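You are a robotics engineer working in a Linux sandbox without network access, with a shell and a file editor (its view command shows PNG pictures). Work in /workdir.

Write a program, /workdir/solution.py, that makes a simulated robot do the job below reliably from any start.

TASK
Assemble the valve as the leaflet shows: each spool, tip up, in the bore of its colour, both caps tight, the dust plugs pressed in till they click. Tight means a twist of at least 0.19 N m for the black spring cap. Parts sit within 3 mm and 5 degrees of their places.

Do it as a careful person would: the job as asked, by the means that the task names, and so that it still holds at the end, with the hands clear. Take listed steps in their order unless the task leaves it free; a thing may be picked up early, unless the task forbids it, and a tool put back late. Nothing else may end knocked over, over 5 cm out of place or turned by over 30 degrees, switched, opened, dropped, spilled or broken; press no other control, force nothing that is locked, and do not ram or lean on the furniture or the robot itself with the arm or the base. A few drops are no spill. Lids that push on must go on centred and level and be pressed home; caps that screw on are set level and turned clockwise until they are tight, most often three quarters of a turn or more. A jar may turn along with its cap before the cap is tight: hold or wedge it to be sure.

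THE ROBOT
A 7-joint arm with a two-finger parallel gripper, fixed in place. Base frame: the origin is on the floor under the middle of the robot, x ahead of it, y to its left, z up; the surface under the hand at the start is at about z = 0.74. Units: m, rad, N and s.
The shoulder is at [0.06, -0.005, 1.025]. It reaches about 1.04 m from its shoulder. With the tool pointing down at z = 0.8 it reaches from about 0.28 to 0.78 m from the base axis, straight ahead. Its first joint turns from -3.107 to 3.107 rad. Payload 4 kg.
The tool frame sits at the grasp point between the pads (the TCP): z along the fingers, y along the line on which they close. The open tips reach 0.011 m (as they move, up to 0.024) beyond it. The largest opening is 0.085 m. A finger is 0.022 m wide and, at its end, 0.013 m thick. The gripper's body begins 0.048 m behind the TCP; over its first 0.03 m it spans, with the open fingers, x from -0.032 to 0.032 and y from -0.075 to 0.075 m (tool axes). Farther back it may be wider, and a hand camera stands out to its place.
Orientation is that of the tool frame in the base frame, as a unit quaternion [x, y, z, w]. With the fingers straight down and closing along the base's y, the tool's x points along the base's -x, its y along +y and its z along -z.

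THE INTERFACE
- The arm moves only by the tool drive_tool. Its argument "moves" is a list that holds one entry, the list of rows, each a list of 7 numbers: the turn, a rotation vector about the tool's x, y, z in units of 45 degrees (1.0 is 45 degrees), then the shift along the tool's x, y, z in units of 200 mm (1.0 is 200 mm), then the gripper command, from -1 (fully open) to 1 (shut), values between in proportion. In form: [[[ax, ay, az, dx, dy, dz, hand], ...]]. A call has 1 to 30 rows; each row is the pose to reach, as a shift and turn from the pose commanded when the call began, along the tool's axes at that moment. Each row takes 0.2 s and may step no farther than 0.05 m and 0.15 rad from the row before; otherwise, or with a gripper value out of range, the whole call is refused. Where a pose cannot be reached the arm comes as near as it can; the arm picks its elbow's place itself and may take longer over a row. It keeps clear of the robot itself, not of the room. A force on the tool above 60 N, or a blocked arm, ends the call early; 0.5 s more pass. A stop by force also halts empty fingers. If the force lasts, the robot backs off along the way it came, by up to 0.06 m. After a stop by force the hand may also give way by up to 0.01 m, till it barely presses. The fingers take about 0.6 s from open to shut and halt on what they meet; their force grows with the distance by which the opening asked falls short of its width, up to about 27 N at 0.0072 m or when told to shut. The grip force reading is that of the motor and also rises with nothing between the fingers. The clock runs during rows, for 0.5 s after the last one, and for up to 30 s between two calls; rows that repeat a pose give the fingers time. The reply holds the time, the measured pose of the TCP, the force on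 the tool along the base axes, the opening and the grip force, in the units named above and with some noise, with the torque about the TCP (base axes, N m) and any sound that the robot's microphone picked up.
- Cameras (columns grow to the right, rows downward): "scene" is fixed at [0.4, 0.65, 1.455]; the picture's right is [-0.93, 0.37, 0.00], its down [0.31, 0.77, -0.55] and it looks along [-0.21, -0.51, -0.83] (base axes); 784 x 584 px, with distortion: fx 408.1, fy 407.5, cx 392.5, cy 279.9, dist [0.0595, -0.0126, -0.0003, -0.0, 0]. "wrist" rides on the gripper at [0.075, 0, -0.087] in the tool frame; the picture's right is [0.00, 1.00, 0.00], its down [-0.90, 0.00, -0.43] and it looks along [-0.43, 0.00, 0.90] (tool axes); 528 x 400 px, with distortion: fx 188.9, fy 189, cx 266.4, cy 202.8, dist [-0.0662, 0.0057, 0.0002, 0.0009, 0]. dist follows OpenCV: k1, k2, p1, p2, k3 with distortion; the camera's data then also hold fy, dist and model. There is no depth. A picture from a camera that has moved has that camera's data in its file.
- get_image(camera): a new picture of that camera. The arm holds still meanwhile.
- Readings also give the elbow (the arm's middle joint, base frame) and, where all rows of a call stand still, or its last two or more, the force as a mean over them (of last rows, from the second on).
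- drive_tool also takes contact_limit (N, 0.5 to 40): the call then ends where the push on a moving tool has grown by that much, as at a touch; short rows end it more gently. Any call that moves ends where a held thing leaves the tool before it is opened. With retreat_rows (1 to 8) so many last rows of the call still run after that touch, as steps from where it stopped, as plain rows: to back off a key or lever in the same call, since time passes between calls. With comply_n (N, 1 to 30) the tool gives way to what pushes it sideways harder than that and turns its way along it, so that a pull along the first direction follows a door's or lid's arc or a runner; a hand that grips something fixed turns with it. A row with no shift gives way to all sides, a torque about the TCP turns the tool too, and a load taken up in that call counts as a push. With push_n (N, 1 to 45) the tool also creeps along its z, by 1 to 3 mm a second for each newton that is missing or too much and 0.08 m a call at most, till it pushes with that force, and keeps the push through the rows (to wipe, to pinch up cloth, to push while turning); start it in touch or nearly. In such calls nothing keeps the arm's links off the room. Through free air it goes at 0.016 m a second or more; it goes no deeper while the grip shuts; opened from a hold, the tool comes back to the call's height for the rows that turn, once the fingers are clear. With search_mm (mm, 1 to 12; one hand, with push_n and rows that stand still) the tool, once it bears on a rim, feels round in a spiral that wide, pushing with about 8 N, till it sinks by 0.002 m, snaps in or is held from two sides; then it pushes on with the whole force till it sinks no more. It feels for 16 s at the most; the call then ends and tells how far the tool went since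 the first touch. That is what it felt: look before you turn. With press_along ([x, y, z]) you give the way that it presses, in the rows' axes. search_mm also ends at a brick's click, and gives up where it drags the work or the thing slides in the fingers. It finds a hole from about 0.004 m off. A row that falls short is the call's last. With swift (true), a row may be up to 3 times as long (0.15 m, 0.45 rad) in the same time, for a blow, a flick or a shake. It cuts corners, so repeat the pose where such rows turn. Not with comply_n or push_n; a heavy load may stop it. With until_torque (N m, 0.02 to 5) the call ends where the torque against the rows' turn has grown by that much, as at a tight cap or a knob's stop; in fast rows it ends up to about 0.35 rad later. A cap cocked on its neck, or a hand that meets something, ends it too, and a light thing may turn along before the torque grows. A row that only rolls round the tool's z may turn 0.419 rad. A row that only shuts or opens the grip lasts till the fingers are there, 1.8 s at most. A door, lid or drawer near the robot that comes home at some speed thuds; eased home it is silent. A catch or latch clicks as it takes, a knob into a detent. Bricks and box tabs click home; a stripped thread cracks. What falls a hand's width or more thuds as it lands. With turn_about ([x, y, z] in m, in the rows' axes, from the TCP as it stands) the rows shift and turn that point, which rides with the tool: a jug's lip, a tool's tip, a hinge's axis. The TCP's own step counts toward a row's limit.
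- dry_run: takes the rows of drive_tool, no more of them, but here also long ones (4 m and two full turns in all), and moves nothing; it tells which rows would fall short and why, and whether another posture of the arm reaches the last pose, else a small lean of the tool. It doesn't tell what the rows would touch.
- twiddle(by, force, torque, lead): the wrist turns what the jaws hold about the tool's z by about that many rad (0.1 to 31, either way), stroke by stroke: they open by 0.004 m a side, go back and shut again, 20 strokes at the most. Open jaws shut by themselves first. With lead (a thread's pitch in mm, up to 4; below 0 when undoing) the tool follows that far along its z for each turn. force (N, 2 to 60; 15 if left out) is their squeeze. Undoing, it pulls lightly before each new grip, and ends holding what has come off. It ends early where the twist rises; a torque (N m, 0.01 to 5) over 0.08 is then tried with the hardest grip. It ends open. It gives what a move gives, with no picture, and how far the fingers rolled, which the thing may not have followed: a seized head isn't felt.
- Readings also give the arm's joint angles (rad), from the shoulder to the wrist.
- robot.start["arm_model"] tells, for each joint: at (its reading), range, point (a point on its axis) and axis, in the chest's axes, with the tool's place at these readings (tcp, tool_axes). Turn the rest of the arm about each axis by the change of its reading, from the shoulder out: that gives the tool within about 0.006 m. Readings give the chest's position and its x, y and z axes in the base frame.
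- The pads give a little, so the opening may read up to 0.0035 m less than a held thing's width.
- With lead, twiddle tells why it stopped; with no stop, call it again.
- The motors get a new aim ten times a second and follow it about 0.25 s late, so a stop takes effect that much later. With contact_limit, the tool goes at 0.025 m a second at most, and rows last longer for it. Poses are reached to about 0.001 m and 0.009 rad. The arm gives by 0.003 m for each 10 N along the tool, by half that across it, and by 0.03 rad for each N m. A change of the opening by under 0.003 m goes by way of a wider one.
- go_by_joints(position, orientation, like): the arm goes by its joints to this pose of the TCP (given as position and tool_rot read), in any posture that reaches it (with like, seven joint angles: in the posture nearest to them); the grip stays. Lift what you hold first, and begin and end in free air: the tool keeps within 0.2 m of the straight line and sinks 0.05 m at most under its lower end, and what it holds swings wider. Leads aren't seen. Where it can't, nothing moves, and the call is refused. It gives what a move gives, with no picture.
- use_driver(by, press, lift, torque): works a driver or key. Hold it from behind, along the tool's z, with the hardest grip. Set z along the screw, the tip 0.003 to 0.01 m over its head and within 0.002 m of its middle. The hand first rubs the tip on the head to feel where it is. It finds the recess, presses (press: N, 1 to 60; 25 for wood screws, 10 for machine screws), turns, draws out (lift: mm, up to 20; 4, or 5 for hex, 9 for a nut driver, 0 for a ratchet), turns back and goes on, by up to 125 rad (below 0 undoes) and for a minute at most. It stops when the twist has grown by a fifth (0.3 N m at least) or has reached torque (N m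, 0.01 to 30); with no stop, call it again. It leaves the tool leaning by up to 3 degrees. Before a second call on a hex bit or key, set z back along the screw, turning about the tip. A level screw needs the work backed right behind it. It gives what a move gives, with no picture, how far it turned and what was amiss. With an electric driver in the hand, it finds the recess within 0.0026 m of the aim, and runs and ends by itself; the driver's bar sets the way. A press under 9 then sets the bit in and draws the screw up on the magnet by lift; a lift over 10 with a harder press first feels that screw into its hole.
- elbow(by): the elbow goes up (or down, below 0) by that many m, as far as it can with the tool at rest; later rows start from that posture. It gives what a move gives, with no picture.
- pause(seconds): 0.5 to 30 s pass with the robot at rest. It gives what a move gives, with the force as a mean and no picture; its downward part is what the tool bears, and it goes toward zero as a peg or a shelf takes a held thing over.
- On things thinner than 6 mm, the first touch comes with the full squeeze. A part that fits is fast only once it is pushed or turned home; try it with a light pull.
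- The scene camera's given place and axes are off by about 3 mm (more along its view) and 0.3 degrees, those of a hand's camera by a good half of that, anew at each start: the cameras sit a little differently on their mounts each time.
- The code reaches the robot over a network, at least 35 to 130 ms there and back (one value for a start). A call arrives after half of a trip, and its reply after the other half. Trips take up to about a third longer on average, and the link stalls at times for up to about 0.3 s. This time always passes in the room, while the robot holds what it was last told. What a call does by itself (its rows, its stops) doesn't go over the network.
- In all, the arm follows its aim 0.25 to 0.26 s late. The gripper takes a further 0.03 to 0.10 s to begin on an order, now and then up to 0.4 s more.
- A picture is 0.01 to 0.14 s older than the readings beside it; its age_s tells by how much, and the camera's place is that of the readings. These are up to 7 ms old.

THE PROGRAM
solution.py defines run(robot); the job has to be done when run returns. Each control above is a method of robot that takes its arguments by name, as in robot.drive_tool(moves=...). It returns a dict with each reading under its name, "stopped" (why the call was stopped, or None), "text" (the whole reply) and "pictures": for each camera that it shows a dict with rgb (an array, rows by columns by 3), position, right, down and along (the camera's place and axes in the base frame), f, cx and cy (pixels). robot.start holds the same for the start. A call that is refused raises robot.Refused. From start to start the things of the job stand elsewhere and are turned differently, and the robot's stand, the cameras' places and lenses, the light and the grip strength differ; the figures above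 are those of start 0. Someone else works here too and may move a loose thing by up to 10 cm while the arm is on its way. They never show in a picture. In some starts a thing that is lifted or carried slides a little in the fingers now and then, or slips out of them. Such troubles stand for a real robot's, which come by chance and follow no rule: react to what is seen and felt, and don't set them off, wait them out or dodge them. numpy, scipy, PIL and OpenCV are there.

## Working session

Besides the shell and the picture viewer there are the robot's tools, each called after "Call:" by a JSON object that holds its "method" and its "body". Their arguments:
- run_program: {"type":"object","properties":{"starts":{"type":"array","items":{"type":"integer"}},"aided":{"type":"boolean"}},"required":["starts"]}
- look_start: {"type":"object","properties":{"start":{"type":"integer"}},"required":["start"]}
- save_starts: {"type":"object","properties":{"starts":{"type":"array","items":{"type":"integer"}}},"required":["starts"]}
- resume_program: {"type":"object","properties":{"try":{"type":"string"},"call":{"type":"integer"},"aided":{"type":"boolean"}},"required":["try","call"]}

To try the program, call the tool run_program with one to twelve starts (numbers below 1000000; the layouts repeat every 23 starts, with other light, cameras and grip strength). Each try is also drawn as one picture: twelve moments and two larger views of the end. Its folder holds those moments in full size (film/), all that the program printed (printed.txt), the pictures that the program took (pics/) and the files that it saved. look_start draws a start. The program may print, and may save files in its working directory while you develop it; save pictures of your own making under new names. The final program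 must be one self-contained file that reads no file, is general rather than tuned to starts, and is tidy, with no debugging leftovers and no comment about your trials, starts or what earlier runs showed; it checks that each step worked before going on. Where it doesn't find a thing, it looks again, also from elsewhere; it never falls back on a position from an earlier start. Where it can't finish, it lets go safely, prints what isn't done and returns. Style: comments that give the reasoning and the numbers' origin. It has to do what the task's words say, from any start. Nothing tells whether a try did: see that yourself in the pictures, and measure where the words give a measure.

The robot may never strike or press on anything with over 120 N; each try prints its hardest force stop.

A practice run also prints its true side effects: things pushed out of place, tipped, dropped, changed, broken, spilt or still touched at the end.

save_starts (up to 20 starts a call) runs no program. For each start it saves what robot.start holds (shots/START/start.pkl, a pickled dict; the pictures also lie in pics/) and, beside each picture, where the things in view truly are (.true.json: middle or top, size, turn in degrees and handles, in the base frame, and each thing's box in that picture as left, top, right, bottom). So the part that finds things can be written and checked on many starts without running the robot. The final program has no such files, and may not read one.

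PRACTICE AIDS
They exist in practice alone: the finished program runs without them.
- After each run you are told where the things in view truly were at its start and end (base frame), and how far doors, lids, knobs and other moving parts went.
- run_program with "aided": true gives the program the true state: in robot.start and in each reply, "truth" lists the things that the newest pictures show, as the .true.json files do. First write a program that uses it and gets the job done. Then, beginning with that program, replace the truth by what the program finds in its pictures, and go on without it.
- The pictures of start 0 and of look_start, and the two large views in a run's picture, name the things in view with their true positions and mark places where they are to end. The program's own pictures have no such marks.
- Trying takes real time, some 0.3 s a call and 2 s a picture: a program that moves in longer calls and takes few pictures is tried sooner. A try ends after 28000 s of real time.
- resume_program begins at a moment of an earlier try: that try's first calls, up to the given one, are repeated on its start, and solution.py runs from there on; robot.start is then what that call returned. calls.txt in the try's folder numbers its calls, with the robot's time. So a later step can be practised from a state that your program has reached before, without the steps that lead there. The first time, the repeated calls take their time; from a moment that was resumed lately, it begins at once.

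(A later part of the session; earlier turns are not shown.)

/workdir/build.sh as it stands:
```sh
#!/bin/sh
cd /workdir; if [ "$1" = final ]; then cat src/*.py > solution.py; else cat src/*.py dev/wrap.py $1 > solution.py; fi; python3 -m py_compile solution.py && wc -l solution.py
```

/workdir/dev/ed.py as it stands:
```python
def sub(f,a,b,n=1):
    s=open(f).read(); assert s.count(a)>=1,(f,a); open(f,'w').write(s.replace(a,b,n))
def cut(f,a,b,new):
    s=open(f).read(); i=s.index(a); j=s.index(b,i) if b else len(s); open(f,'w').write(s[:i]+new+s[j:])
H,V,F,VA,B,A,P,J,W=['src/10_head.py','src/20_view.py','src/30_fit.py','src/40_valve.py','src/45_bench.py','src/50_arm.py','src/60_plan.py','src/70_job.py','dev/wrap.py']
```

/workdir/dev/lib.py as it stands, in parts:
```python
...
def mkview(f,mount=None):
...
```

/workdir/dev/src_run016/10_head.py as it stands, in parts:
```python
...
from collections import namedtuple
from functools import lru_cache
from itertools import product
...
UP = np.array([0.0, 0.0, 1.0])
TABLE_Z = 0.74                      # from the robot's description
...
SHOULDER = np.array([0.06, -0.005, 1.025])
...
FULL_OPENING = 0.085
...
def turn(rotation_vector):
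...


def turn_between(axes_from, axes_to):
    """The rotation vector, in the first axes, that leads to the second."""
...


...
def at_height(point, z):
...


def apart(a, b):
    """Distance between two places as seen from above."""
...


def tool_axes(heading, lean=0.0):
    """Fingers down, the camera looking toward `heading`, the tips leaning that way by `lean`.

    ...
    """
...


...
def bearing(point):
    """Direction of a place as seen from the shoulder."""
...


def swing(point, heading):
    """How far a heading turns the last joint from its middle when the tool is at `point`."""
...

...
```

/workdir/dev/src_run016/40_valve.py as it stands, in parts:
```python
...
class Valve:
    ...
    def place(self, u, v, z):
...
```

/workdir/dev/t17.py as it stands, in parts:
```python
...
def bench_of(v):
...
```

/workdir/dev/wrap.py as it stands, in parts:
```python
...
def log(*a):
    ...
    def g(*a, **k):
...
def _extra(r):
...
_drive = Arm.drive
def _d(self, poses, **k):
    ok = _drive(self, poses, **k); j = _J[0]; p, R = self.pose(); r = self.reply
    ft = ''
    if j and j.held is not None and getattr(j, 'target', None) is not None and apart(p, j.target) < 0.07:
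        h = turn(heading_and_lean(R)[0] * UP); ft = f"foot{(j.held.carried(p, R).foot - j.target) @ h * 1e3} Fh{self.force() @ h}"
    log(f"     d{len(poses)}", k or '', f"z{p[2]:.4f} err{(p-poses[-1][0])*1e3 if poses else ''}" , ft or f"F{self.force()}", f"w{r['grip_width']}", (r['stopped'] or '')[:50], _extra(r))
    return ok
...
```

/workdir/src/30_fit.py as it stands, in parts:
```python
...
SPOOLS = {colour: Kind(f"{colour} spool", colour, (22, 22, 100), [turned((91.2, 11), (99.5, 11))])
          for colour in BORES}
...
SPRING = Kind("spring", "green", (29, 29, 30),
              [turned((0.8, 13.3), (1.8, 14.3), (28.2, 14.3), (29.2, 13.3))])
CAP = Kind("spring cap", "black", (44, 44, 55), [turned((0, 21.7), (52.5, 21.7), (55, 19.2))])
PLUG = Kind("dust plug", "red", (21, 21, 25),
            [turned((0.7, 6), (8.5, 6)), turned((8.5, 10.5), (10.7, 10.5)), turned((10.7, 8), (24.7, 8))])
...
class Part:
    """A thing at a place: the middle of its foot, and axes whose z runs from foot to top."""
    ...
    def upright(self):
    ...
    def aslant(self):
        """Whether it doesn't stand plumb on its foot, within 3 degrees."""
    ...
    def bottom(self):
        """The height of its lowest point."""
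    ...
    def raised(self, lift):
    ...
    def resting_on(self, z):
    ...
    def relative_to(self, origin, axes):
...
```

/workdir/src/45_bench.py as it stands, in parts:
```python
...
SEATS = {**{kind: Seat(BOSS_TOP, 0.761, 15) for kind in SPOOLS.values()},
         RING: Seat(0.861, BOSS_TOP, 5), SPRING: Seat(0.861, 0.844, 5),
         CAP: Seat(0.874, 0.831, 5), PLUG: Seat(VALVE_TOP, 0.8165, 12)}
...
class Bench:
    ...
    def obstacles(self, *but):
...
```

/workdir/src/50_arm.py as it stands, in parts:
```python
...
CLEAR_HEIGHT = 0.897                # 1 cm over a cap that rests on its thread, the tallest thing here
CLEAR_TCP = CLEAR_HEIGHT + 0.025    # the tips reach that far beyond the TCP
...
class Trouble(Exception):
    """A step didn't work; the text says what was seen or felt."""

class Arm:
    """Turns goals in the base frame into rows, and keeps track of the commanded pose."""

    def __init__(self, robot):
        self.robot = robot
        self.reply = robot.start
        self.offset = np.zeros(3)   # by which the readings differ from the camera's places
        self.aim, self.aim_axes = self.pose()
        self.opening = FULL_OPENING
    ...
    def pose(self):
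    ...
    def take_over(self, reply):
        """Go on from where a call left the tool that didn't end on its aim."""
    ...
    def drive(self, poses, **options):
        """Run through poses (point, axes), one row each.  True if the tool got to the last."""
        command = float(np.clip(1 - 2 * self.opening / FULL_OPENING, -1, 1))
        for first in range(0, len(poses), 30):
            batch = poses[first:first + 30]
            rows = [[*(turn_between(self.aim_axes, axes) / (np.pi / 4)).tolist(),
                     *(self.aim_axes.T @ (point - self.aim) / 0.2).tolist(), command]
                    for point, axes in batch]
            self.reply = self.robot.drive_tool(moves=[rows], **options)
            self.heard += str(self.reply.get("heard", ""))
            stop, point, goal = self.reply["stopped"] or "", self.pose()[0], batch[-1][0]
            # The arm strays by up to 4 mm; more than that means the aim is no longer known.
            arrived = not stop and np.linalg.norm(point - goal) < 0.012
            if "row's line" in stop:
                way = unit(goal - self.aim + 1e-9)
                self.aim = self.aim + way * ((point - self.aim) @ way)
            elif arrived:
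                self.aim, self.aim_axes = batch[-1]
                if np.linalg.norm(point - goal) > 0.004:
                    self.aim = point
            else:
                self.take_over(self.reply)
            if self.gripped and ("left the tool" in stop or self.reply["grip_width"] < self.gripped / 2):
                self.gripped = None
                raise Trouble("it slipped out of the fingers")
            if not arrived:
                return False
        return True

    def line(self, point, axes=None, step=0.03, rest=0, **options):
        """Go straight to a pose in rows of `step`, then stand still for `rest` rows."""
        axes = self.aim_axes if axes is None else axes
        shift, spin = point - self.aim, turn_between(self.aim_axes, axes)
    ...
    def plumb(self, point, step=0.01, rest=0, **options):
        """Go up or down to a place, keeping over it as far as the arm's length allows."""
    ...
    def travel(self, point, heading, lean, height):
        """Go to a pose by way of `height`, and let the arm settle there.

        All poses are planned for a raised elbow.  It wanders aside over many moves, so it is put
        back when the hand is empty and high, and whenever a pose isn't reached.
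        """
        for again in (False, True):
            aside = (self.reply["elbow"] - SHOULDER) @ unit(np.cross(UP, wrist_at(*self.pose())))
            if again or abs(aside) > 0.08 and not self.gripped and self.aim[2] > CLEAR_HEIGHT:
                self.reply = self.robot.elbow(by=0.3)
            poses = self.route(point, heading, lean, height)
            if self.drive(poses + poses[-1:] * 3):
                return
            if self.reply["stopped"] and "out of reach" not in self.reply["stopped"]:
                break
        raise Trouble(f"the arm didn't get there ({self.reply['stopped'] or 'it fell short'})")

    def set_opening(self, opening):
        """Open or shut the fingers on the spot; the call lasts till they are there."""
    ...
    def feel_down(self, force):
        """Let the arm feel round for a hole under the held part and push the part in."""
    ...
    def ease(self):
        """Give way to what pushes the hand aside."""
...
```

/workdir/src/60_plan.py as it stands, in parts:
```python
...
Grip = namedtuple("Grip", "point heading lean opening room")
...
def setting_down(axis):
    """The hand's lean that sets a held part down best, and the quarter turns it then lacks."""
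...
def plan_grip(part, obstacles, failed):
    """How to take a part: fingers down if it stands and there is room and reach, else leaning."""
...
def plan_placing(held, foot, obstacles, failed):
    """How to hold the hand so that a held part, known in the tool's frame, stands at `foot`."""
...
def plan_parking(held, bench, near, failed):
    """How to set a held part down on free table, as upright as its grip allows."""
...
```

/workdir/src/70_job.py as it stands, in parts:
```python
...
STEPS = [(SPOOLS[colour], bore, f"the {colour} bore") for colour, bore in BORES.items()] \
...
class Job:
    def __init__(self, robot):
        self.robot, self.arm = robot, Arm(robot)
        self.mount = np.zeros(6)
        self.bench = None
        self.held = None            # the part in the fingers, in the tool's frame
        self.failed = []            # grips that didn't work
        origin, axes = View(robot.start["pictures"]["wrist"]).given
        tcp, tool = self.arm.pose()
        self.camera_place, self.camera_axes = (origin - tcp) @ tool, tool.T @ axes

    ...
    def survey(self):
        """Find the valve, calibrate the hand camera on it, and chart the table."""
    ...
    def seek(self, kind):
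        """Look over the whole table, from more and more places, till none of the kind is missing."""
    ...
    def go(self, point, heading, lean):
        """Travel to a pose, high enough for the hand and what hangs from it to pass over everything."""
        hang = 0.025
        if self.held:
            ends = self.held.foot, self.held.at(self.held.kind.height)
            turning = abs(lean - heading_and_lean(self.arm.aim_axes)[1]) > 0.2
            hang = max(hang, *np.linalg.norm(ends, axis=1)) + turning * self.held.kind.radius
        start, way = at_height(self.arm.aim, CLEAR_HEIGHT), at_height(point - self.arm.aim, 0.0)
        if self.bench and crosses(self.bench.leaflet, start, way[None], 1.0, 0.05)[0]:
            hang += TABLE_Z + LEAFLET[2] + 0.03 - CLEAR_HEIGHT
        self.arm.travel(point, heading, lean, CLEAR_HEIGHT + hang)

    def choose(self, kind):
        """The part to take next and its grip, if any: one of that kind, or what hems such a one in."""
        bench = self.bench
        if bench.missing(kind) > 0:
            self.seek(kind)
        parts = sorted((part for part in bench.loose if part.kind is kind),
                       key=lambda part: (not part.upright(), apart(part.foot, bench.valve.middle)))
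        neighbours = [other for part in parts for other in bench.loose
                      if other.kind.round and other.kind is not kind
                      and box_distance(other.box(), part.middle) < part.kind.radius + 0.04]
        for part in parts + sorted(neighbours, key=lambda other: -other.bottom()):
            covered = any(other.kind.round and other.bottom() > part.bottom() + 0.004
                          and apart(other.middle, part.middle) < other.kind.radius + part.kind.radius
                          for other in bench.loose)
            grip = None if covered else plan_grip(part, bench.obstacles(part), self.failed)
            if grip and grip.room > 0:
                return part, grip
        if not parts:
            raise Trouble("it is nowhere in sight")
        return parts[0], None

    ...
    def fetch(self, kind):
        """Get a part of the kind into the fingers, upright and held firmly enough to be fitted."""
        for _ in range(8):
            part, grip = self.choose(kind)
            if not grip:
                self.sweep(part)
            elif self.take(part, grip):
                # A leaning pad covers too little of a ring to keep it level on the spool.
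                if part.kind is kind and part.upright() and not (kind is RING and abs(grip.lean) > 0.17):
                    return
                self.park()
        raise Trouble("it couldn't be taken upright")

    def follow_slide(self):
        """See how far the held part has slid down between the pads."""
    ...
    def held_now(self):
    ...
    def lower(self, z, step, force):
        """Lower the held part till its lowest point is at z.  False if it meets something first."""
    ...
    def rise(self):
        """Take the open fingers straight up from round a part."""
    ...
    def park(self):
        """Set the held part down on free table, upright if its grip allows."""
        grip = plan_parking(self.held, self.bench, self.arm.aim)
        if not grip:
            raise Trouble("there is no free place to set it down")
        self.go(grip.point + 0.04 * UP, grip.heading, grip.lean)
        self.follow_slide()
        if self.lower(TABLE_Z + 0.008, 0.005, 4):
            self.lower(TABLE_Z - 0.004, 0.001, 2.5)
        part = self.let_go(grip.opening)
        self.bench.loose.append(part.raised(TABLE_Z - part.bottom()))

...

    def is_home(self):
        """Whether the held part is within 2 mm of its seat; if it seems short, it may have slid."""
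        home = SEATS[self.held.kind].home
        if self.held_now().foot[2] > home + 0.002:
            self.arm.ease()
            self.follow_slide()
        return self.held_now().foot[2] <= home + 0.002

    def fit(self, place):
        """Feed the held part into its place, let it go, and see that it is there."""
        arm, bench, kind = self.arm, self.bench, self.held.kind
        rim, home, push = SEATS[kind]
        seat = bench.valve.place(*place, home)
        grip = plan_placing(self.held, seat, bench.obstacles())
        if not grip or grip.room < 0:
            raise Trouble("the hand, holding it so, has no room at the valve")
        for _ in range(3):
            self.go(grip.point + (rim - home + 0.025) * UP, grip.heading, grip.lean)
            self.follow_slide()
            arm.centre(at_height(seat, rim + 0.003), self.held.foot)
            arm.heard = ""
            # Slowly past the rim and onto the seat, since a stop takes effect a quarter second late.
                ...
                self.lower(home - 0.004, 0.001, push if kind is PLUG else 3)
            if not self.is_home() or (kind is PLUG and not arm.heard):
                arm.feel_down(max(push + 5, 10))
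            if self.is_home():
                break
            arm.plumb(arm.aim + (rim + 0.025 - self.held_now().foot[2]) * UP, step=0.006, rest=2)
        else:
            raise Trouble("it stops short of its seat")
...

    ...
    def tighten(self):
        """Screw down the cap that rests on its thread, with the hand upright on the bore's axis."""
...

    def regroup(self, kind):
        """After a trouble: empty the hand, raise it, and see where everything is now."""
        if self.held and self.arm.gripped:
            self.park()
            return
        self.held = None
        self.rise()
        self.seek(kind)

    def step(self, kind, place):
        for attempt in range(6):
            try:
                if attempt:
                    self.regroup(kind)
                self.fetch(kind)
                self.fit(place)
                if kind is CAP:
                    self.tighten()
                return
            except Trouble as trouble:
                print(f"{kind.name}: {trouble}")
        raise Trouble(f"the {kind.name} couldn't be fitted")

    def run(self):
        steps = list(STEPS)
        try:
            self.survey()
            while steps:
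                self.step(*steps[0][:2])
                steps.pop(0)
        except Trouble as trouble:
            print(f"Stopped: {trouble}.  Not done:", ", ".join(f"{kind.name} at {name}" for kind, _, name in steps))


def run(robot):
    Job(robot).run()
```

```bash
cd /workdir && cat > /tmp/e.py <<'EOF'
exec(open('dev/ed.py').read())
sub(A,'''        """Go to a pose by way of `height`, and let the arm settle there.
''','''        """Go to a pose by way of `height`, and let the arm settle.  True if it got there.
''')
sub(A,"""                return
            if self.reply["stopped"] and "out of reach" not in self.reply["stopped"]:
                break
        raise Trouble(f"the arm didn't get there ({self.reply['stopped'] or 'it fell short'})")
""","""                return True
            if self.reply["stopped"] and "out of reach" not in self.reply["stopped"]:
                break
        return False
""")
sub(J,"""        self.arm.travel(point, heading, lean, CLEAR_HEIGHT + hang)
""","""        if not self.arm.travel(point, heading, lean, CLEAR_HEIGHT + hang):
            self.failed.append(Grip(point, heading, lean, self.arm.opening, 0.0))
            raise Trouble(f"the arm didn't get to its place ({self.arm.reply['stopped'] or 'it fell short'})")
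""")
sub(J,"self.failed = []            # grips that didn't work","self.failed = []            # poses of the hand that didn't work")
sub(J,"if part.kind is kind and part.upright() and not (kind","if part.kind is kind and not part.aslant() and not (kind")
sub(J,"plan_parking(self.held, self.bench, self.arm.aim)","plan_parking(self.held, self.bench, self.arm.aim, self.failed)")
sub(J,"self.bench.loose.append(part.raised(TABLE_Z - part.bottom()))","self.bench.loose.append(part.resting_on(TABLE_Z))")
sub(J,"plan_placing(self.held, seat, bench.obstacles())","plan_placing(self.held, seat, bench.obstacles(), self.failed)")
cut(J,"    def is_home(self):","    def fit(self",'''    def is_home(self, within):
        """Whether the held part is down on its seat; if it seems short, it may have slid.

        A plug is home when it has clicked.
        """
        if self.held.kind is PLUG:
            return "snap" in self.arm.heard
        home = SEATS[self.held.kind].home
        if self.held_now().foot[2] > home + 0.002:
            self.arm.ease()
            self.follow_slide()
        return self.held_now().foot[2] <= home + within

''')
sub(J,"""            if not self.is_home() or (kind is PLUG and not arm.heard):
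                arm.feel_down(max(push + 5, 10))
            if self.is_home():
                break
""","""            if self.is_home(0.002):
                break
            # Once pushed firmly, a part that seems a little short has slid; the picture will tell.
            arm.feel_down(max(push + 5, 10))
            if self.is_home(0.006):
                break
""")
cut(J,"    def regroup(self, kind):",None,'''    def regroup(self, kind):
        """After a trouble: empty the hand, raise it, and see where everything is now."""
        if self.held and self.arm.gripped:
            self.park()
            return
        self.held = None
        self.rise()
        self.seek(kind)

    def step(self, kind, place):
        for attempt in range(8):
            try:
                if attempt:
                    self.regroup(kind)
                self.fetch(kind)
                self.fit(place)
                if kind is CAP:
                    self.tighten()
                return
            except (Trouble, self.robot.Refused) as trouble:
                print(f"{kind.name}: {trouble}")
                if isinstance(trouble, Lost) and attempt > 1:
                    break
        raise Trouble(f"the {kind.name} couldn't be fitted")

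    def withdraw(self):
        """Leave with the hand empty and well clear.  A held part is first lowered till it rests."""
        arm = self.arm
        if self.held and arm.gripped:
            with suppress(Trouble):
                self.park()
        if self.held and arm.gripped:
            with suppress(Trouble):
                self.lower(TABLE_Z - 0.004, 0.003, 3)
            arm.set_opening(min(2 * self.held.kind.radius + 0.012, FULL_OPENING))
        self.rise()
        arm.plumb(at_height(arm.aim, max(arm.aim[2], CLEAR_TCP + 0.08)), step=0.025, rest=2)

    def run(self):
        steps = list(STEPS)
        try:
            self.survey()
            while steps:
                self.step(*steps[0][:2])
                steps.pop(0)
            print("The valve is assembled.")
        except (Trouble, self.robot.Refused) as trouble:
            print(f"Stopped: {trouble}.  Not done:", ", ".join(f"{kind.name} at {name}" for kind, _, name in steps))
        self.withdraw()


def run(robot):
    Job(robot).run()
''')
sub(J,'raise Trouble("it is nowhere in sight")','raise Lost("it is nowhere in sight")')
sub(A,'''class Arm:''','''class Lost(Trouble):
    """A part doesn't show from any side."""


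class Arm:''')
sub(H,"from functools import lru_cache","from contextlib import suppress\nfrom functools import lru_cache")
# dev: log the drive even if a slip raises; log elbow swivel
sub(W,"    ok = _drive(self, poses, **k); j = _J[0];","    try: ok = _drive(self, poses, **k)\n    except Trouble:\n        log('  SLIP', f'd{len(poses)}', k or '', self.pose()[0] * 1e3, self.reply['stopped'], _extra(self.reply)); raise\n    j = _J[0];")
EOF
python3 /tmp/e.py; cat > dev/x2.py <<'EOF'

# ---- practice: let parts fall on the way to the valve
import random
_rng = random.Random()
_X = {'armed': False, 'done': set(), 'undo': 0}
_fit0 = Job.fit
def _fitx(self, place):
    if not _X['done']: _rng.seed(int(abs(self.bench.valve.middle[0]) * 1e7) + 1)
    key = (self.held.kind.name, place)
    _X['armed'] = key not in _X['done'] and _rng.random() < DROP.get(self.held.kind.colour, 0); _X['done'].add(key)
    return _fit0(self, place)
Job.fit = _fitx
DROP = {'blue': .5, 'yellow': .5, 'orange': .25, 'green': .35, 'black': .5, 'red': .3}
_drive0 = Arm.drive
def _drivex(self, poses, **k):
    if not _X['armed']: return _drive0(self, poses, **k)
    _X['armed'] = False
    poses = poses[:30]; n = _rng.randrange(max(1, len(poses) - 5))
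    cmd = [1.0] * n + [1 - 2 * (self.gripped + .012) / FULL_OPENING] * 4
    rows = [[*(turn_between(self.aim_axes, a) / (np.pi / 4)).tolist(), *(self.aim_axes.T @ (p - self.aim) / 0.2).tolist(), c] for (p, a), c in zip(poses, cmd)]
    self.take_over(self.robot.drive_tool(moves=[rows])); self.gripped = None
    log('DROP', n, len(poses), self.aim * 1e3)
    raise Trouble('DROP')
Arm.drive = _drivex
_step0 = Job.step
def _stepx(self, kind, place):
    try: _step0(self, kind, place)
    except Trouble as e:
        print('FAILED', e); log('FAILED', kind.name)
        self.withdraw(); self.held = None
        if kind is not PLUG and kind is not CAP: raise
        self.bench.fitted.append(Part(kind, self.bench.valve.place(*place, SEATS[kind].home)))
Job.step = _stepx
def print(*a):
    if 'DROP' not in str(a): log('PRINT', *a)
    if 'FAILED' in str(a) or 'Trace' in str(a) or 'line' in str(a): import builtins; builtins.print(*a)
EOF
./build.sh dev/x2.py
cat > /tmp/s.py <<'EOF'
exec(open('dev/t17.py').read().split("if __name__")[0])
# lying parts at various places/azimuths: do we get a grip, and a parking?
v=mkview('runs/016_start13/038.pkl'); b=bench_of(v); b.loose=[]
for kind in (SPOOLS['blue'],CAP,PLUG,SPRING):
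  for r in (.35,.45,.55,.65,.72,.8):
    o=[]
    for az in range(0,360,45):
        d=bearing(b.valve.middle)+.5; c=SHOULDER*[1,1,0]+r*np.array([np.cos(d),np.sin(d),0]); ax=turn((d+np.radians(az))*UP)@turn([0,np.radians(99 if kind is PLUG else 90),0])
        p=Part(kind,c-ax[:,2]*kind.height/2,ax).resting_on(TABLE_Z); g=plan_grip(p,[],[])
        if not g: o.append('none'); continue
        h=p.relative_to(g.point,tool_axes(g.heading,g.lean)); k=plan_parking(h,b,g.point,[]) if az%90==0 and r==.55 else 1
        o.append(f"{np.degrees(g.lean):.0f}/q{setting_down(h.axis)[1]}"+('' if k==1 else f"[{np.degrees(k.lean):.0f} sw{np.degrees(swing(k.point,k.heading)):.0f} r{apart(k.point,SHOULDER):.2f}]" if k else '[NOPARK]'))
    print(kind.name,r,' '.join(o))
EOF
time python3 /tmp/s.py
```

```text
1689 solution.py
blue spool 0.35 45/q0 45/q0 45/q0 0/q1 0/q1 0/q1 45/q0 45/q0
blue spool 0.45 35/q0 45/q0 45/q0 41/q0 0/q1 41/q0 45/q0 45/q0
blue spool 0.55 0/q1[0 sw59 r0.51] 0/q1 45/q0[-45 sw62 r0.49] 45/q0 0/q1[0 sw-76 r0.50] 45/q0 45/q0[-45 sw62 r0.49] 0/q1
blue spool 0.65 0/q1 0/q1 45/q0 -45/q0 0/q1 -45/q0 45/q0 0/q1
blue spool 0.72 -7/q1 -7/q1 0/q1 -45/q0 0/q1 -45/q0 0/q1 -7/q1
blue spool 0.8 -21/q1 -28/q1 none -45/q0 -14/q1 -45/q0 none -28/q1
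spring cap 0.35 45/q0 45/q0 45/q0 0/q1 0/q1 0/q1 45/q0 45/q0
spring cap 0.45 35/q0 45/q0 45/q0 41/q0 0/q1 41/q0 45/q0 45/q0
spring cap 0.55 0/q1[0 sw59 r0.50] 0/q1 45/q0[-45 sw-76 r0.50] -41/q0 0/q1[0 sw76 r0.50] -41/q0 45/q0[-45 sw-76 r0.50] 0/q1
spring cap 0.65 0/q1 0/q1 45/q0 -45/q0 0/q1 -45/q0 45/q0 0/q1
spring cap 0.72 -2/q1 -7/q1 0/q1 -45/q0 -2/q1 -45/q0 0/q1 -7/q1
spring cap 0.8 -21/q1 -28/q1 none -45/q0 -14/q1 -45/q0 none -28/q1
dust plug 0.35 45/q0 45/q0 45/q0 0/q1 0/q1 0/q1 45/q0 45/q0
dust plug 0.45 2/q1 45/q0 45/q0 -2/q1 -2/q1 -2/q1 45/q0 45/q0
dust plug 0.55 2/q1[-7 sw59 r0.50] 2/q1 -50/q0[49 sw58 r0.51] 45/q0 -2/q1[7 sw-76 r0.50] 45/q0 -50/q0[49 sw58 r0.51] 2/q1
dust plug 0.65 2/q1 2/q1 -50/q0 -50/q0 -2/q1 -50/q0 -50/q0 2/q1
dust plug 0.72 -7/q1 -7/q1 2/q1 -50/q0 -2/q1 -50/q0 2/q1 -7/q1
dust plug 0.8 -21/q1 -28/q1 none -50/q0 -14/q1 -50/q0 none -28/q1
spring 0.35 45/q0 45/q0 45/q0 0/q1 0/q1 0/q1 45/q0 45/q0
spring 0.45 35/q0 45/q0 45/q0 35/q0 0/q1 35/q0 45/q0 45/q0
spring 0.55 0/q1[0 sw59 r0.50] 0/q1 45/q0[-45 sw76 r0.50] -41/q0 0/q1[0 sw-76 r0.50] -41/q0 45/q0[-45 sw76 r0.50] 0/q1
spring 0.65 0/q1 0/q1 45/q0 -45/q0 0/q1 -45/q0 45/q0 0/q1
spring 0.72 -2/q1 -2/q1 0/q1 -45/q0 -2/q1 -45/q0 0/q1 -2/q1
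spring 0.8 -21/q1 -28/q1 none -45/q0 -14/q1 -45/q0 none -28/q1
real	0m33.839s
user	0m33.688s
sys	0m0.276s
```

Call:
{"method": "run_program", "body": {"starts": [0,1,6,8,12,13,14,15,17,19,20,21], "aided": true}}

```text
start 0: the program ran to its end; ended at 480 s after 271 calls; force stops 0; side effects: vv spring0 on the floor; picture: runs/017_start0/film.png
truly, at the start (base frame, m): blue-tipped spool middle [0.31, 0.611, 0.803], turned -18.0 degrees; orange wiper ring middle [0.182, 0.478, 0.744], turned 90.0 degrees; green spring middle [0.578, 0.305, 0.755], turned -4.0 degrees; yellow-tipped spool middle [0.243, 0.633, 0.803], turned -18.0 degrees; orange wiper ring middle [0.095, 0.559, 0.744], turned 76.0 degrees; green spring middle [0.302, 0.348, 0.755], turned -143.0 degrees; black spring cap middle [0.509, 0.437, 0.767], turned -142.0 degrees; black spring cap middle [0.369, 0.24, 0.767], turned 155.0 degrees; red dust plug middle [0.292, 0.446, 0.752], turned 43.0 degrees; red dust plug middle [0.557, 0.236, 0.752], turned -171.0 degrees; red dust plug middle [0.722, 0.17, 0.752], turned 96.0 degrees; dust plug rack middle [0.498, 0.145, 0.749], turned -45.0 degrees
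truly, at the end (base frame, m): blue-tipped spool middle [0.417, 0.431, 0.811], turned -35.0 degrees; orange wiper ring middle [0.417, 0.431, 0.839], turned 72.0 degrees; yellow-tipped spool middle [0.473, 0.374, 0.811], turned -49.0 degrees; orange wiper ring middle [0.473, 0.375, 0.839], turned 31.0 degrees; green spring middle [0.417, 0.431, 0.859], turned -148.0 degrees; black spring cap middle [0.509, 0.437, 0.767], turned -142.0 degrees; black spring cap middle [0.369, 0.24, 0.767], turned 155.0 degrees; red dust plug middle [0.292, 0.446, 0.752], turned 43.0 degrees; red dust plug middle [0.557, 0.236, 0.752], turned -171.0 degrees; red dust plug middle [0.722, 0.17, 0.752], turned 96.0 degrees; graded spool pallet middle [0.277, 0.622, 0.757], turned -18.0 degrees
FAILED the spring couldn't be fitted

start 1: the program ran to its end; ended at 1069 s after 475 calls; force stops 0; side effects: none; picture: runs/017_start1/film.png
truly, at the start (base frame, m): blue-tipped spool middle [0.198, 0.763, 0.803], turned -40.0 degrees; orange wiper ring middle [0.047, 0.581, 0.744], turned -124.0 degrees; green spring middle [-0.011, 0.657, 0.755], turned 158.0 degrees; yellow-tipped spool middle [0.144, 0.808, 0.803], turned -40.0 degrees; orange wiper ring middle [0.132, 0.634, 0.744], turned 54.0 degrees; green spring middle [0.312, 0.738, 0.755], turned -155.0 degrees; black spring cap middle [0.46, 0.433, 0.767], turned 59.0 degrees; black spring cap middle [0.562, 0.319, 0.767], turned -166.0 degrees; red dust plug middle [0.495, 0.207, 0.752], turned 78.0 degrees; red dust plug middle [0.248, 0.466, 0.752], turned -100.0 degrees; red dust plug middle [0.323, 0.405, 0.752], turned 106.0 degrees; dust plug rack middle [0.392, 0.322, 0.749], turned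 -45.0 degrees
truly, at the end (base frame, m): black spring cap middle [0.31, 0.607, 0.853], turned 82.0 degrees; black spring cap middle [0.367, 0.551, 0.853], turned -126.0 degrees; red dust plug middle [0.332, 0.504, 0.829], turned 130.0 degrees; red dust plug middle [0.264, 0.572, 0.829], turned -98.0 degrees; red dust plug middle [0.298, 0.538, 0.829], turned 63.0 degrees; dust plug rack middle [0.392, 0.322, 0.749], turned -45.0 degrees; leaflet middle [0.592, 0.732, 0.873], turned -57.0 degrees; graded spool pallet middle [0.171, 0.785, 0.757], turned -40.0 degrees

start 6: the program ran to its end; ended at 1202 s after 563 calls; force stops 0; side effects: none; picture: runs/017_start6/film.png
truly, at the start (base frame, m): blue-tipped spool middle [0.513, 0.415, 0.803], turned -108.0 degrees; orange wiper ring middle [0.374, 0.513, 0.744], turned -66.0 degrees; green spring middle [0.297, 0.46, 0.755], turned 109.0 degrees; yellow-tipped spool middle [0.535, 0.482, 0.803], turned -108.0 degrees; orange wiper ring middle [0.334, 0.387, 0.744], turned -41.0 degrees; green spring middle [0.296, 0.196, 0.755], turned 90.0 degrees; black spring cap middle [0.383, 0.131, 0.767], turned -36.0 degrees; black spring cap middle [0.333, -0.175, 0.767], turned -120.0 degrees; red dust plug middle [0.477, -0.037, 0.752], turned 18.0 degrees; red dust plug middle [0.354, 0.242, 0.752], turned -18.0 degrees; red dust plug middle [0.57, 0.119, 0.752], turned -60.0 degrees; dust plug rack middle [0.355, -0.05, 0.749], turned -90.0 degrees
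truly, at the end (base frame, m): black spring cap middle [0.499, 0.21, 0.853], turned -17.0 degrees; black spring cap middle [0.499, 0.13, 0.853], turned -178.0 degrees; red dust plug middle [0.441, 0.17, 0.829], turned 128.0 degrees; red dust plug middle [0.441, 0.218, 0.829], turned -27.0 degrees; red dust plug middle [0.441, 0.122, 0.829], turned -46.0 degrees; dust plug rack middle [0.355, -0.05, 0.749], turned -90.0 degrees; leaflet middle [0.776, 0.147, 0.873], turned -87.0 degrees; graded spool pallet middle [0.524, 0.449, 0.757], turned -108.0 degrees

start 8: the program ran to its end; ended at 961 s after 440 calls; force stops 0; side effects: none; picture: runs/017_start8/film.png
truly, at the start (base frame, m): blue-tipped spool middle [0.375, 0.633, 0.803], turned -68.0 degrees; orange wiper ring middle [0.273, 0.527, 0.744], turned 133.0 degrees; green spring middle [0.244, 0.328, 0.755], turned -32.0 degrees; yellow-tipped spool middle [0.349, 0.698, 0.803], turned -68.0 degrees; orange wiper ring middle [0.306, 0.364, 0.744], turned -141.0 degrees; green spring middle [0.137, 0.497, 0.755], turned -91.0 degrees; black spring cap middle [0.31, 0.251, 0.767], turned -64.0 degrees; black spring cap middle [0.703, 0.212, 0.767], turned -119.0 degrees; red dust plug middle [0.545, 0.341, 0.752], turned 115.0 degrees; red dust plug middle [0.688, 0.36, 0.752], turned -79.0 degrees; red dust plug middle [0.528, 0.21, 0.752], turned -95.0 degrees; dust plug rack middle [0.463, 0.18, 0.749], turned -45.0 degrees
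truly, at the end (base frame, m): black spring cap middle [0.381, 0.466, 0.853], turned -51.0 degrees; black spring cap middle [0.438, 0.409, 0.853], turned 175.0 degrees; red dust plug middle [0.492, 0.404, 0.75], turned -39.0 degrees; red dust plug middle [0.368, 0.397, 0.829], turned -56.0 degrees; red dust plug middle [0.334, 0.431, 0.829], turned -62.0 degrees; graded spool pallet middle [0.362, 0.666, 0.757], turned -68.0 degrees
FAILED the dust plug couldn't be fitted

start 12: the program ran to its end; ended at 1665 s after 769 calls; force stops 0; side effects: none; picture: runs/017_start12/film.png
truly, at the start (base frame, m): blue-tipped spool middle [0.164, 0.676, 0.803], turned -56.0 degrees; orange wiper ring middle [-0.065, 0.586, 0.744], turned -167.0 degrees; green spring middle [0.257, 0.347, 0.755], turned -39.0 degrees; yellow-tipped spool middle [0.125, 0.734, 0.803], turned -56.0 degrees; orange wiper ring middle [0.211, 0.603, 0.744], turned -25.0 degrees; green spring middle [0.296, 0.594, 0.755], turned 74.0 degrees; black spring cap middle [0.331, 0.53, 0.767], turned -103.0 degrees; black spring cap middle [0.434, 0.28, 0.767], turned 140.0 degrees; red dust plug middle [0.606, 0.274, 0.752], turned 15.0 degrees; red dust plug middle [0.511, 0.172, 0.752], turned -5.0 degrees; red dust plug middle [0.458, 0.408, 0.752], turned 37.0 degrees
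truly, at the end (base frame, m): black spring cap middle [0.275, 0.501, 0.853], turned -73.0 degrees; black spring cap middle [0.332, 0.445, 0.853], turned -57.0 degrees; red dust plug middle [0.262, 0.432, 0.829], turned -111.0 degrees; red dust plug middle [0.228, 0.466, 0.829], turned 43.0 degrees; red dust plug middle [0.296, 0.398, 0.829], turned 75.0 degrees; dust plug rack middle [0.357, 0.215, 0.749], turned -45.0 degrees; leaflet middle [0.513, 0.642, 0.873], turned -48.0 degrees; graded spool pallet middle [0.145, 0.705, 0.757], turned -56.0 degrees

start 13: the program ran to its end; ended at 335 s after 134 calls; force stops 0; side effects: none; picture: runs/017_start13/film.png
truly, at the start (base frame, m): blue-tipped spool middle [0.237, 0.554, 0.803], turned -43.0 degrees; orange wiper ring middle [0.292, 0.397, 0.744], turned 175.0 degrees; green spring middle [0.505, 0.238, 0.755], turned -9.0 degrees; yellow-tipped spool middle [0.185, 0.601, 0.803], turned -43.0 degrees; orange wiper ring middle [0.379, 0.715, 0.744], turned 81.0 degrees; green spring middle [0.135, 0.442, 0.755], turned -153.0 degrees; black spring cap middle [0.623, 0.315, 0.767], turned 90.0 degrees; black spring cap middle [0.316, 0.32, 0.767], turned 128.0 degrees; red dust plug middle [0.608, 0.21, 0.752], turned 95.0 degrees; red dust plug middle [0.587, 0.154, 0.752], turned 23.0 degrees; red dust plug middle [0.445, 0.094, 0.752], turned -83.0 degrees
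truly, at the end (base frame, m): blue-tipped spool middle [0.416, 0.431, 0.811], turned -64.0 degrees; orange wiper ring middle [0.292, 0.397, 0.744], turned 175.0 degrees; green spring middle [0.505, 0.238, 0.755], turned -9.0 degrees; yellow-tipped spool middle [0.432, 0.405, 0.875], turned -65.0 degrees; orange wiper ring middle [0.379, 0.715, 0.744], turned 81.0 degrees; green spring middle [0.135, 0.442, 0.755], turned -153.0 degrees; black spring cap middle [0.623, 0.315, 0.767], turned 90.0 degrees; black spring cap middle [0.316, 0.32, 0.767], turned 128.0 degrees; red dust plug middle [0.608, 0.21, 0.752], turned 95.0 degrees; red dust plug middle [0.587, 0.154, 0.752], turned 23.0 degrees; red dust plug middle [0.445, 0.094, 0.752], turned -83.0 degrees; graded spool pallet middle [0.211, 0.578, 0.757], turned -43.0 degrees
FAILED the yellow spool couldn't be fitted

start 14: the program ran to its end; ended at 1339 s after 604 calls; force stops 0; side effects: vv spool1 on the floor; picture: runs/017_start14/film.png
truly, at the start (base frame, m): blue-tipped spool middle [0.195, 0.542, 0.803], turned -9.0 degrees; orange wiper ring middle [0.262, 0.782, 0.744], turned 128.0 degrees; green spring middle [0.3, 0.638, 0.755], turned 162.0 degrees; yellow-tipped spool middle [0.126, 0.553, 0.803], turned -9.0 degrees; orange wiper ring middle [0.32, 0.347, 0.744], turned -144.0 degrees; green spring middle [0.536, 0.357, 0.755], turned 52.0 degrees; black spring cap middle [0.543, 0.209, 0.767], turned 121.0 degrees; black spring cap middle [0.397, 0.148, 0.767], turned -116.0 degrees; red dust plug middle [0.289, 0.267, 0.752], turned -116.0 degrees; red dust plug middle [0.491, 0.431, 0.752], turned 1.0 degrees; red dust plug middle [0.253, 0.31, 0.752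], turned 26.0 degrees; dust plug rack middle [0.463, 0.18, 0.749], turned -45.0 degrees
truly, at the end (base frame, m): blue-tipped spool middle [0.381, 0.466, 0.811], turned -106.0 degrees; orange wiper ring middle [0.262, 0.782, 0.744], turned 128.0 degrees; green spring middle [0.3, 0.638, 0.755], turned 162.0 degrees; yellow-tipped spool middle [0.147, 0.365, 0.011], turned 81.0 degrees; orange wiper ring middle [0.32, 0.347, 0.744], turned -144.0 degrees; green spring middle [0.536, 0.357, 0.755], turned 52.0 degrees; black spring cap middle [0.543, 0.209, 0.767], turned 121.0 degrees; black spring cap middle [0.397, 0.148, 0.767], turned -116.0 degrees; red dust plug middle [0.289, 0.267, 0.752], turned -116.0 degrees; red dust plug middle [0.491, 0.431, 0.752], turned 1.0 degrees; red dust plug middle [0.253, 0.31, 0.752], turned 26.0 degrees; leaflet middle [0.566, 0.565, 0.873], turned -45.0 degrees; dust plug rack middle [0.463, 0.18, 0.749], turned -45.0 degrees
FAILED the yellow spool couldn't be fitted

start 15: the program ran to its end; ended at 1109 s after 472 calls; force stops 0; side effects: none; picture: runs/017_start15/film.png
truly, at the start (base frame, m): blue-tipped spool middle [0.261, 0.725, 0.803], turned -15.0 degrees; orange wiper ring middle [0.126, 0.648, 0.744], turned 153.0 degrees; green spring middle [0.101, 0.45, 0.755], turned 127.0 degrees; yellow-tipped spool middle [0.193, 0.743, 0.803], turned -15.0 degrees; orange wiper ring middle [0.188, 0.509, 0.744], turned -46.0 degrees; green spring middle [0.234, 0.385, 0.755], turned -108.0 degrees; black spring cap middle [0.559, 0.369, 0.767], turned -124.0 degrees; black spring cap middle [0.467, 0.501, 0.767], turned -98.0 degrees; red dust plug middle [0.611, 0.252,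 0.752], turned -93.0 degrees; red dust plug middle [0.646, 0.336, 0.752], turned -178.0 degrees; red dust plug middle [0.501, 0.19, 0.752], turned 91.0 degrees; dust plug rack middle [0.392, 0.251, 0.749], turned -45.0 degrees; graded spool pallet middle [0.227, 0.734, 0.757], turned -15.0 degrees
truly, at the end (base frame, m): black spring cap middle [0.367, 0.48, 0.853], turned -104.0 degrees; black spring cap middle [0.31, 0.537, 0.853], turned -82.0 degrees; red dust plug middle [0.298, 0.467, 0.829], turned -67.0 degrees; red dust plug middle [0.264, 0.501, 0.829], turned 135.0 degrees; graded spool pallet middle [0.227, 0.734, 0.757], turned -15.0 degrees
FAILED the dust plug couldn't be fitted

start 17: the program ran to its end; ended at 966 s after 442 calls; force stops 0; side effects: none; picture: runs/017_start17/film.png
truly, at the start (base frame, m): blue-tipped spool middle [0.339, 0.663, 0.803], turned -69.0 degrees; orange wiper ring middle [0.214, 0.433, 0.744], turned -83.0 degrees; green spring middle [0.56, 0.55, 0.755], turned 49.0 degrees; yellow-tipped spool middle [0.314, 0.729, 0.803], turned -69.0 degrees; orange wiper ring middle [0.543, 0.37, 0.744], turned 159.0 degrees; green spring middle [0.299, 0.386, 0.755], turned 40.0 degrees; black spring cap middle [0.388, 0.265, 0.767], turned 132.0 degrees; black spring cap middle [0.65, 0.267, 0.767], turned 23.0 degrees; red dust plug middle [0.628, 0.108, 0.752], turned -145.0 degrees; red dust plug middle [0.591, 0.34, 0.752], turned -54.0 degrees; red dust plug middle [0.628, 0.168, 0.752], turned -17.0 degrees; dust plug rack middle [0.498, 0.216, 0.749], turned -45.0 degrees
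truly, at the end (base frame, m): black spring cap middle [0.473, 0.445, 0.853], turned 151.0 degrees; black spring cap middle [0.416, 0.501, 0.853], turned 53.0 degrees; red dust plug middle [0.404, 0.432, 0.829], turned -104.0 degrees; red dust plug middle [0.438, 0.398, 0.829], turned -23.0 degrees; red dust plug middle [0.37, 0.466, 0.829], turned 23.0 degrees; dust plug rack middle [0.499, 0.216, 0.749], turned -45.0 degrees; leaflet middle [0.698, 0.625, 0.873], turned -43.0 degrees; graded spool pallet middle [0.327, 0.696, 0.757], turned -69.0 degrees

start 19: the program ran to its end; ended at 1064 s after 492 calls; force stops 0; side effects: none; picture: runs/017_start19/film.png
truly, at the start (base frame, m): blue-tipped spool middle [0.692, -0.298, 0.803], turned -146.0 degrees; orange wiper ring middle [0.364, -0.231, 0.744], turned -3.0 degrees; green spring middle [0.577, -0.176, 0.755], turned -21.0 degrees; yellow-tipped spool middle [0.75, -0.259, 0.803], turned -146.0 degrees; orange wiper ring middle [0.712, -0.049, 0.744], turned 77.0 degrees; green spring middle [0.531, -0.403, 0.755], turned -149.0 degrees; black spring cap middle [0.431, -0.483, 0.767], turned 66.0 degrees; black spring cap middle [0.11, -0.484, 0.767], turned 159.0 degrees; red dust plug middle [0.481, -0.208, 0.752], turned -58.0 degrees; red dust plug middle [0.358, -0.443, 0.752], turned 176.0 degrees; red dust plug middle [0.369, -0.349, 0.752], turned -168.0 degrees
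truly, at the end (base frame, m): black spring cap middle [0.537, -0.31, 0.853], turned 88.0 degrees; black spring cap middle [0.48, -0.367, 0.853], turned -24.0 degrees; red dust plug middle [0.501, -0.264, 0.829], turned 163.0 degrees; red dust plug middle [0.433, -0.332, 0.829], turned -169.0 degrees; red dust plug middle [0.467, -0.298, 0.829], turned 136.0 degrees; dust plug rack middle [0.251, -0.392, 0.749], turned -135.0 degrees; graded spool pallet middle [0.721, -0.279, 0.757], turned -146.0 degrees; leaflet middle [0.746, -0.509, 0.873], turned -135.0 degrees

start 20: the program ran to its end; ended at 284 s after 114 calls; force stops 0; side effects: vv spool0 on the floor; vv plug2 on the floor; picture: runs/017_start20/film.png
truly, at the start (base frame, m): blue-tipped spool middle [0.356, 0.674, 0.803], turned -21.0 degrees; orange wiper ring middle [0.202, 0.771, 0.744], turned 160.0 degrees; green spring middle [0.295, 0.459, 0.755], turned -23.0 degrees; yellow-tipped spool middle [0.291, 0.7, 0.803], turned -21.0 degrees; orange wiper ring middle [0.162, 0.677, 0.744], turned 83.0 degrees; green spring middle [0.506, 0.436, 0.755], turned -76.0 degrees; black spring cap middle [0.509, 0.342, 0.767], turned -64.0 degrees; black spring cap middle [0.595, 0.272, 0.767], turned 108.0 degrees; red dust plug middle [0.153, 0.455, 0.752], turned 162.0 degrees; red dust plug middle [0.444, 0.424, 0.752], turned 129.0 degrees; red dust plug middle [0.235, 0.445, 0.752], turned 26.0 degrees; dust plug rack middle [0.428, 0.286, 0.749], turned -45.0 degrees
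truly, at the end (base frame, m): blue-tipped spool middle [-0.051, 0.16, 0.05], turned 60.0 degrees; orange wiper ring middle [0.202, 0.771, 0.744], turned 160.0 degrees; green spring middle [0.295, 0.459, 0.755], turned -23.0 degrees; yellow-tipped spool middle [0.291, 0.7, 0.803], turned -21.0 degrees; orange wiper ring middle [0.162, 0.677, 0.744], turned 83.0 degrees; green spring middle [0.506, 0.436, 0.755], turned -76.0 degrees; black spring cap middle [0.509, 0.342, 0.767], turned -64.0 degrees; black spring cap middle [0.595, 0.272, 0.767], turned 108.0 degrees; red dust plug middle [0.153, 0.455, 0.752], turned 162.0 degrees; red dust plug middle [0.444, 0.424, 0.752], turned 129.0 degrees; graded spool pallet middle [0.323, 0.687, 0.757], turned -21.0 degrees
FAILED the blue spool couldn't be fitted

start 21: the program ran to its end; ended at 1005 s after 473 calls; force stops 0; side effects: none; picture: runs/017_start21/film.png
truly, at the start (base frame, m): blue-tipped spool middle [0.624, -0.183, 0.803], turned -145.0 degrees; orange wiper ring middle [0.646, 0.012, 0.744], turned -139.0 degrees; green spring middle [0.766, -0.192, 0.755], turned -109.0 degrees; yellow-tipped spool middle [0.681, -0.142, 0.803], turned -145.0 degrees; orange wiper ring middle [0.545, -0.14, 0.744], turned 57.0 degrees; green spring middle [0.327, -0.288, 0.755], turned 135.0 degrees; black spring cap middle [0.326, -0.5, 0.767], turned -12.0 degrees; black spring cap middle [0.246, -0.699, 0.767], turned -62.0 degrees; red dust plug middle [0.387, -0.23, 0.752], turned 125.0 degrees; red dust plug middle [0.174, -0.449, 0.752], turned 105.0 degrees; red dust plug middle [0.569, -0.443, 0.752], turned -69.0 degrees; graded spool pallet middle [0.653, -0.163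, 0.757], turned -145.0 degrees
truly, at the end (base frame, m): black spring cap middle [0.48, -0.438, 0.853], turned 27.0 degrees; black spring cap middle [0.537, -0.381, 0.853], turned -22.0 degrees; red dust plug middle [0.467, -0.368, 0.829], turned 118.0 degrees; red dust plug middle [0.433, -0.402, 0.829], turned 156.0 degrees; red dust plug middle [0.501, -0.334, 0.829], turned -79.0 degrees; dust plug rack middle [0.251, -0.463, 0.749], turned -135.0 degrees; leaflet middle [0.706, -0.549, 0.873], turned -135.0 degrees; graded spool pallet middle [0.653, -0.163, 0.757], turned -145.0 degrees
```

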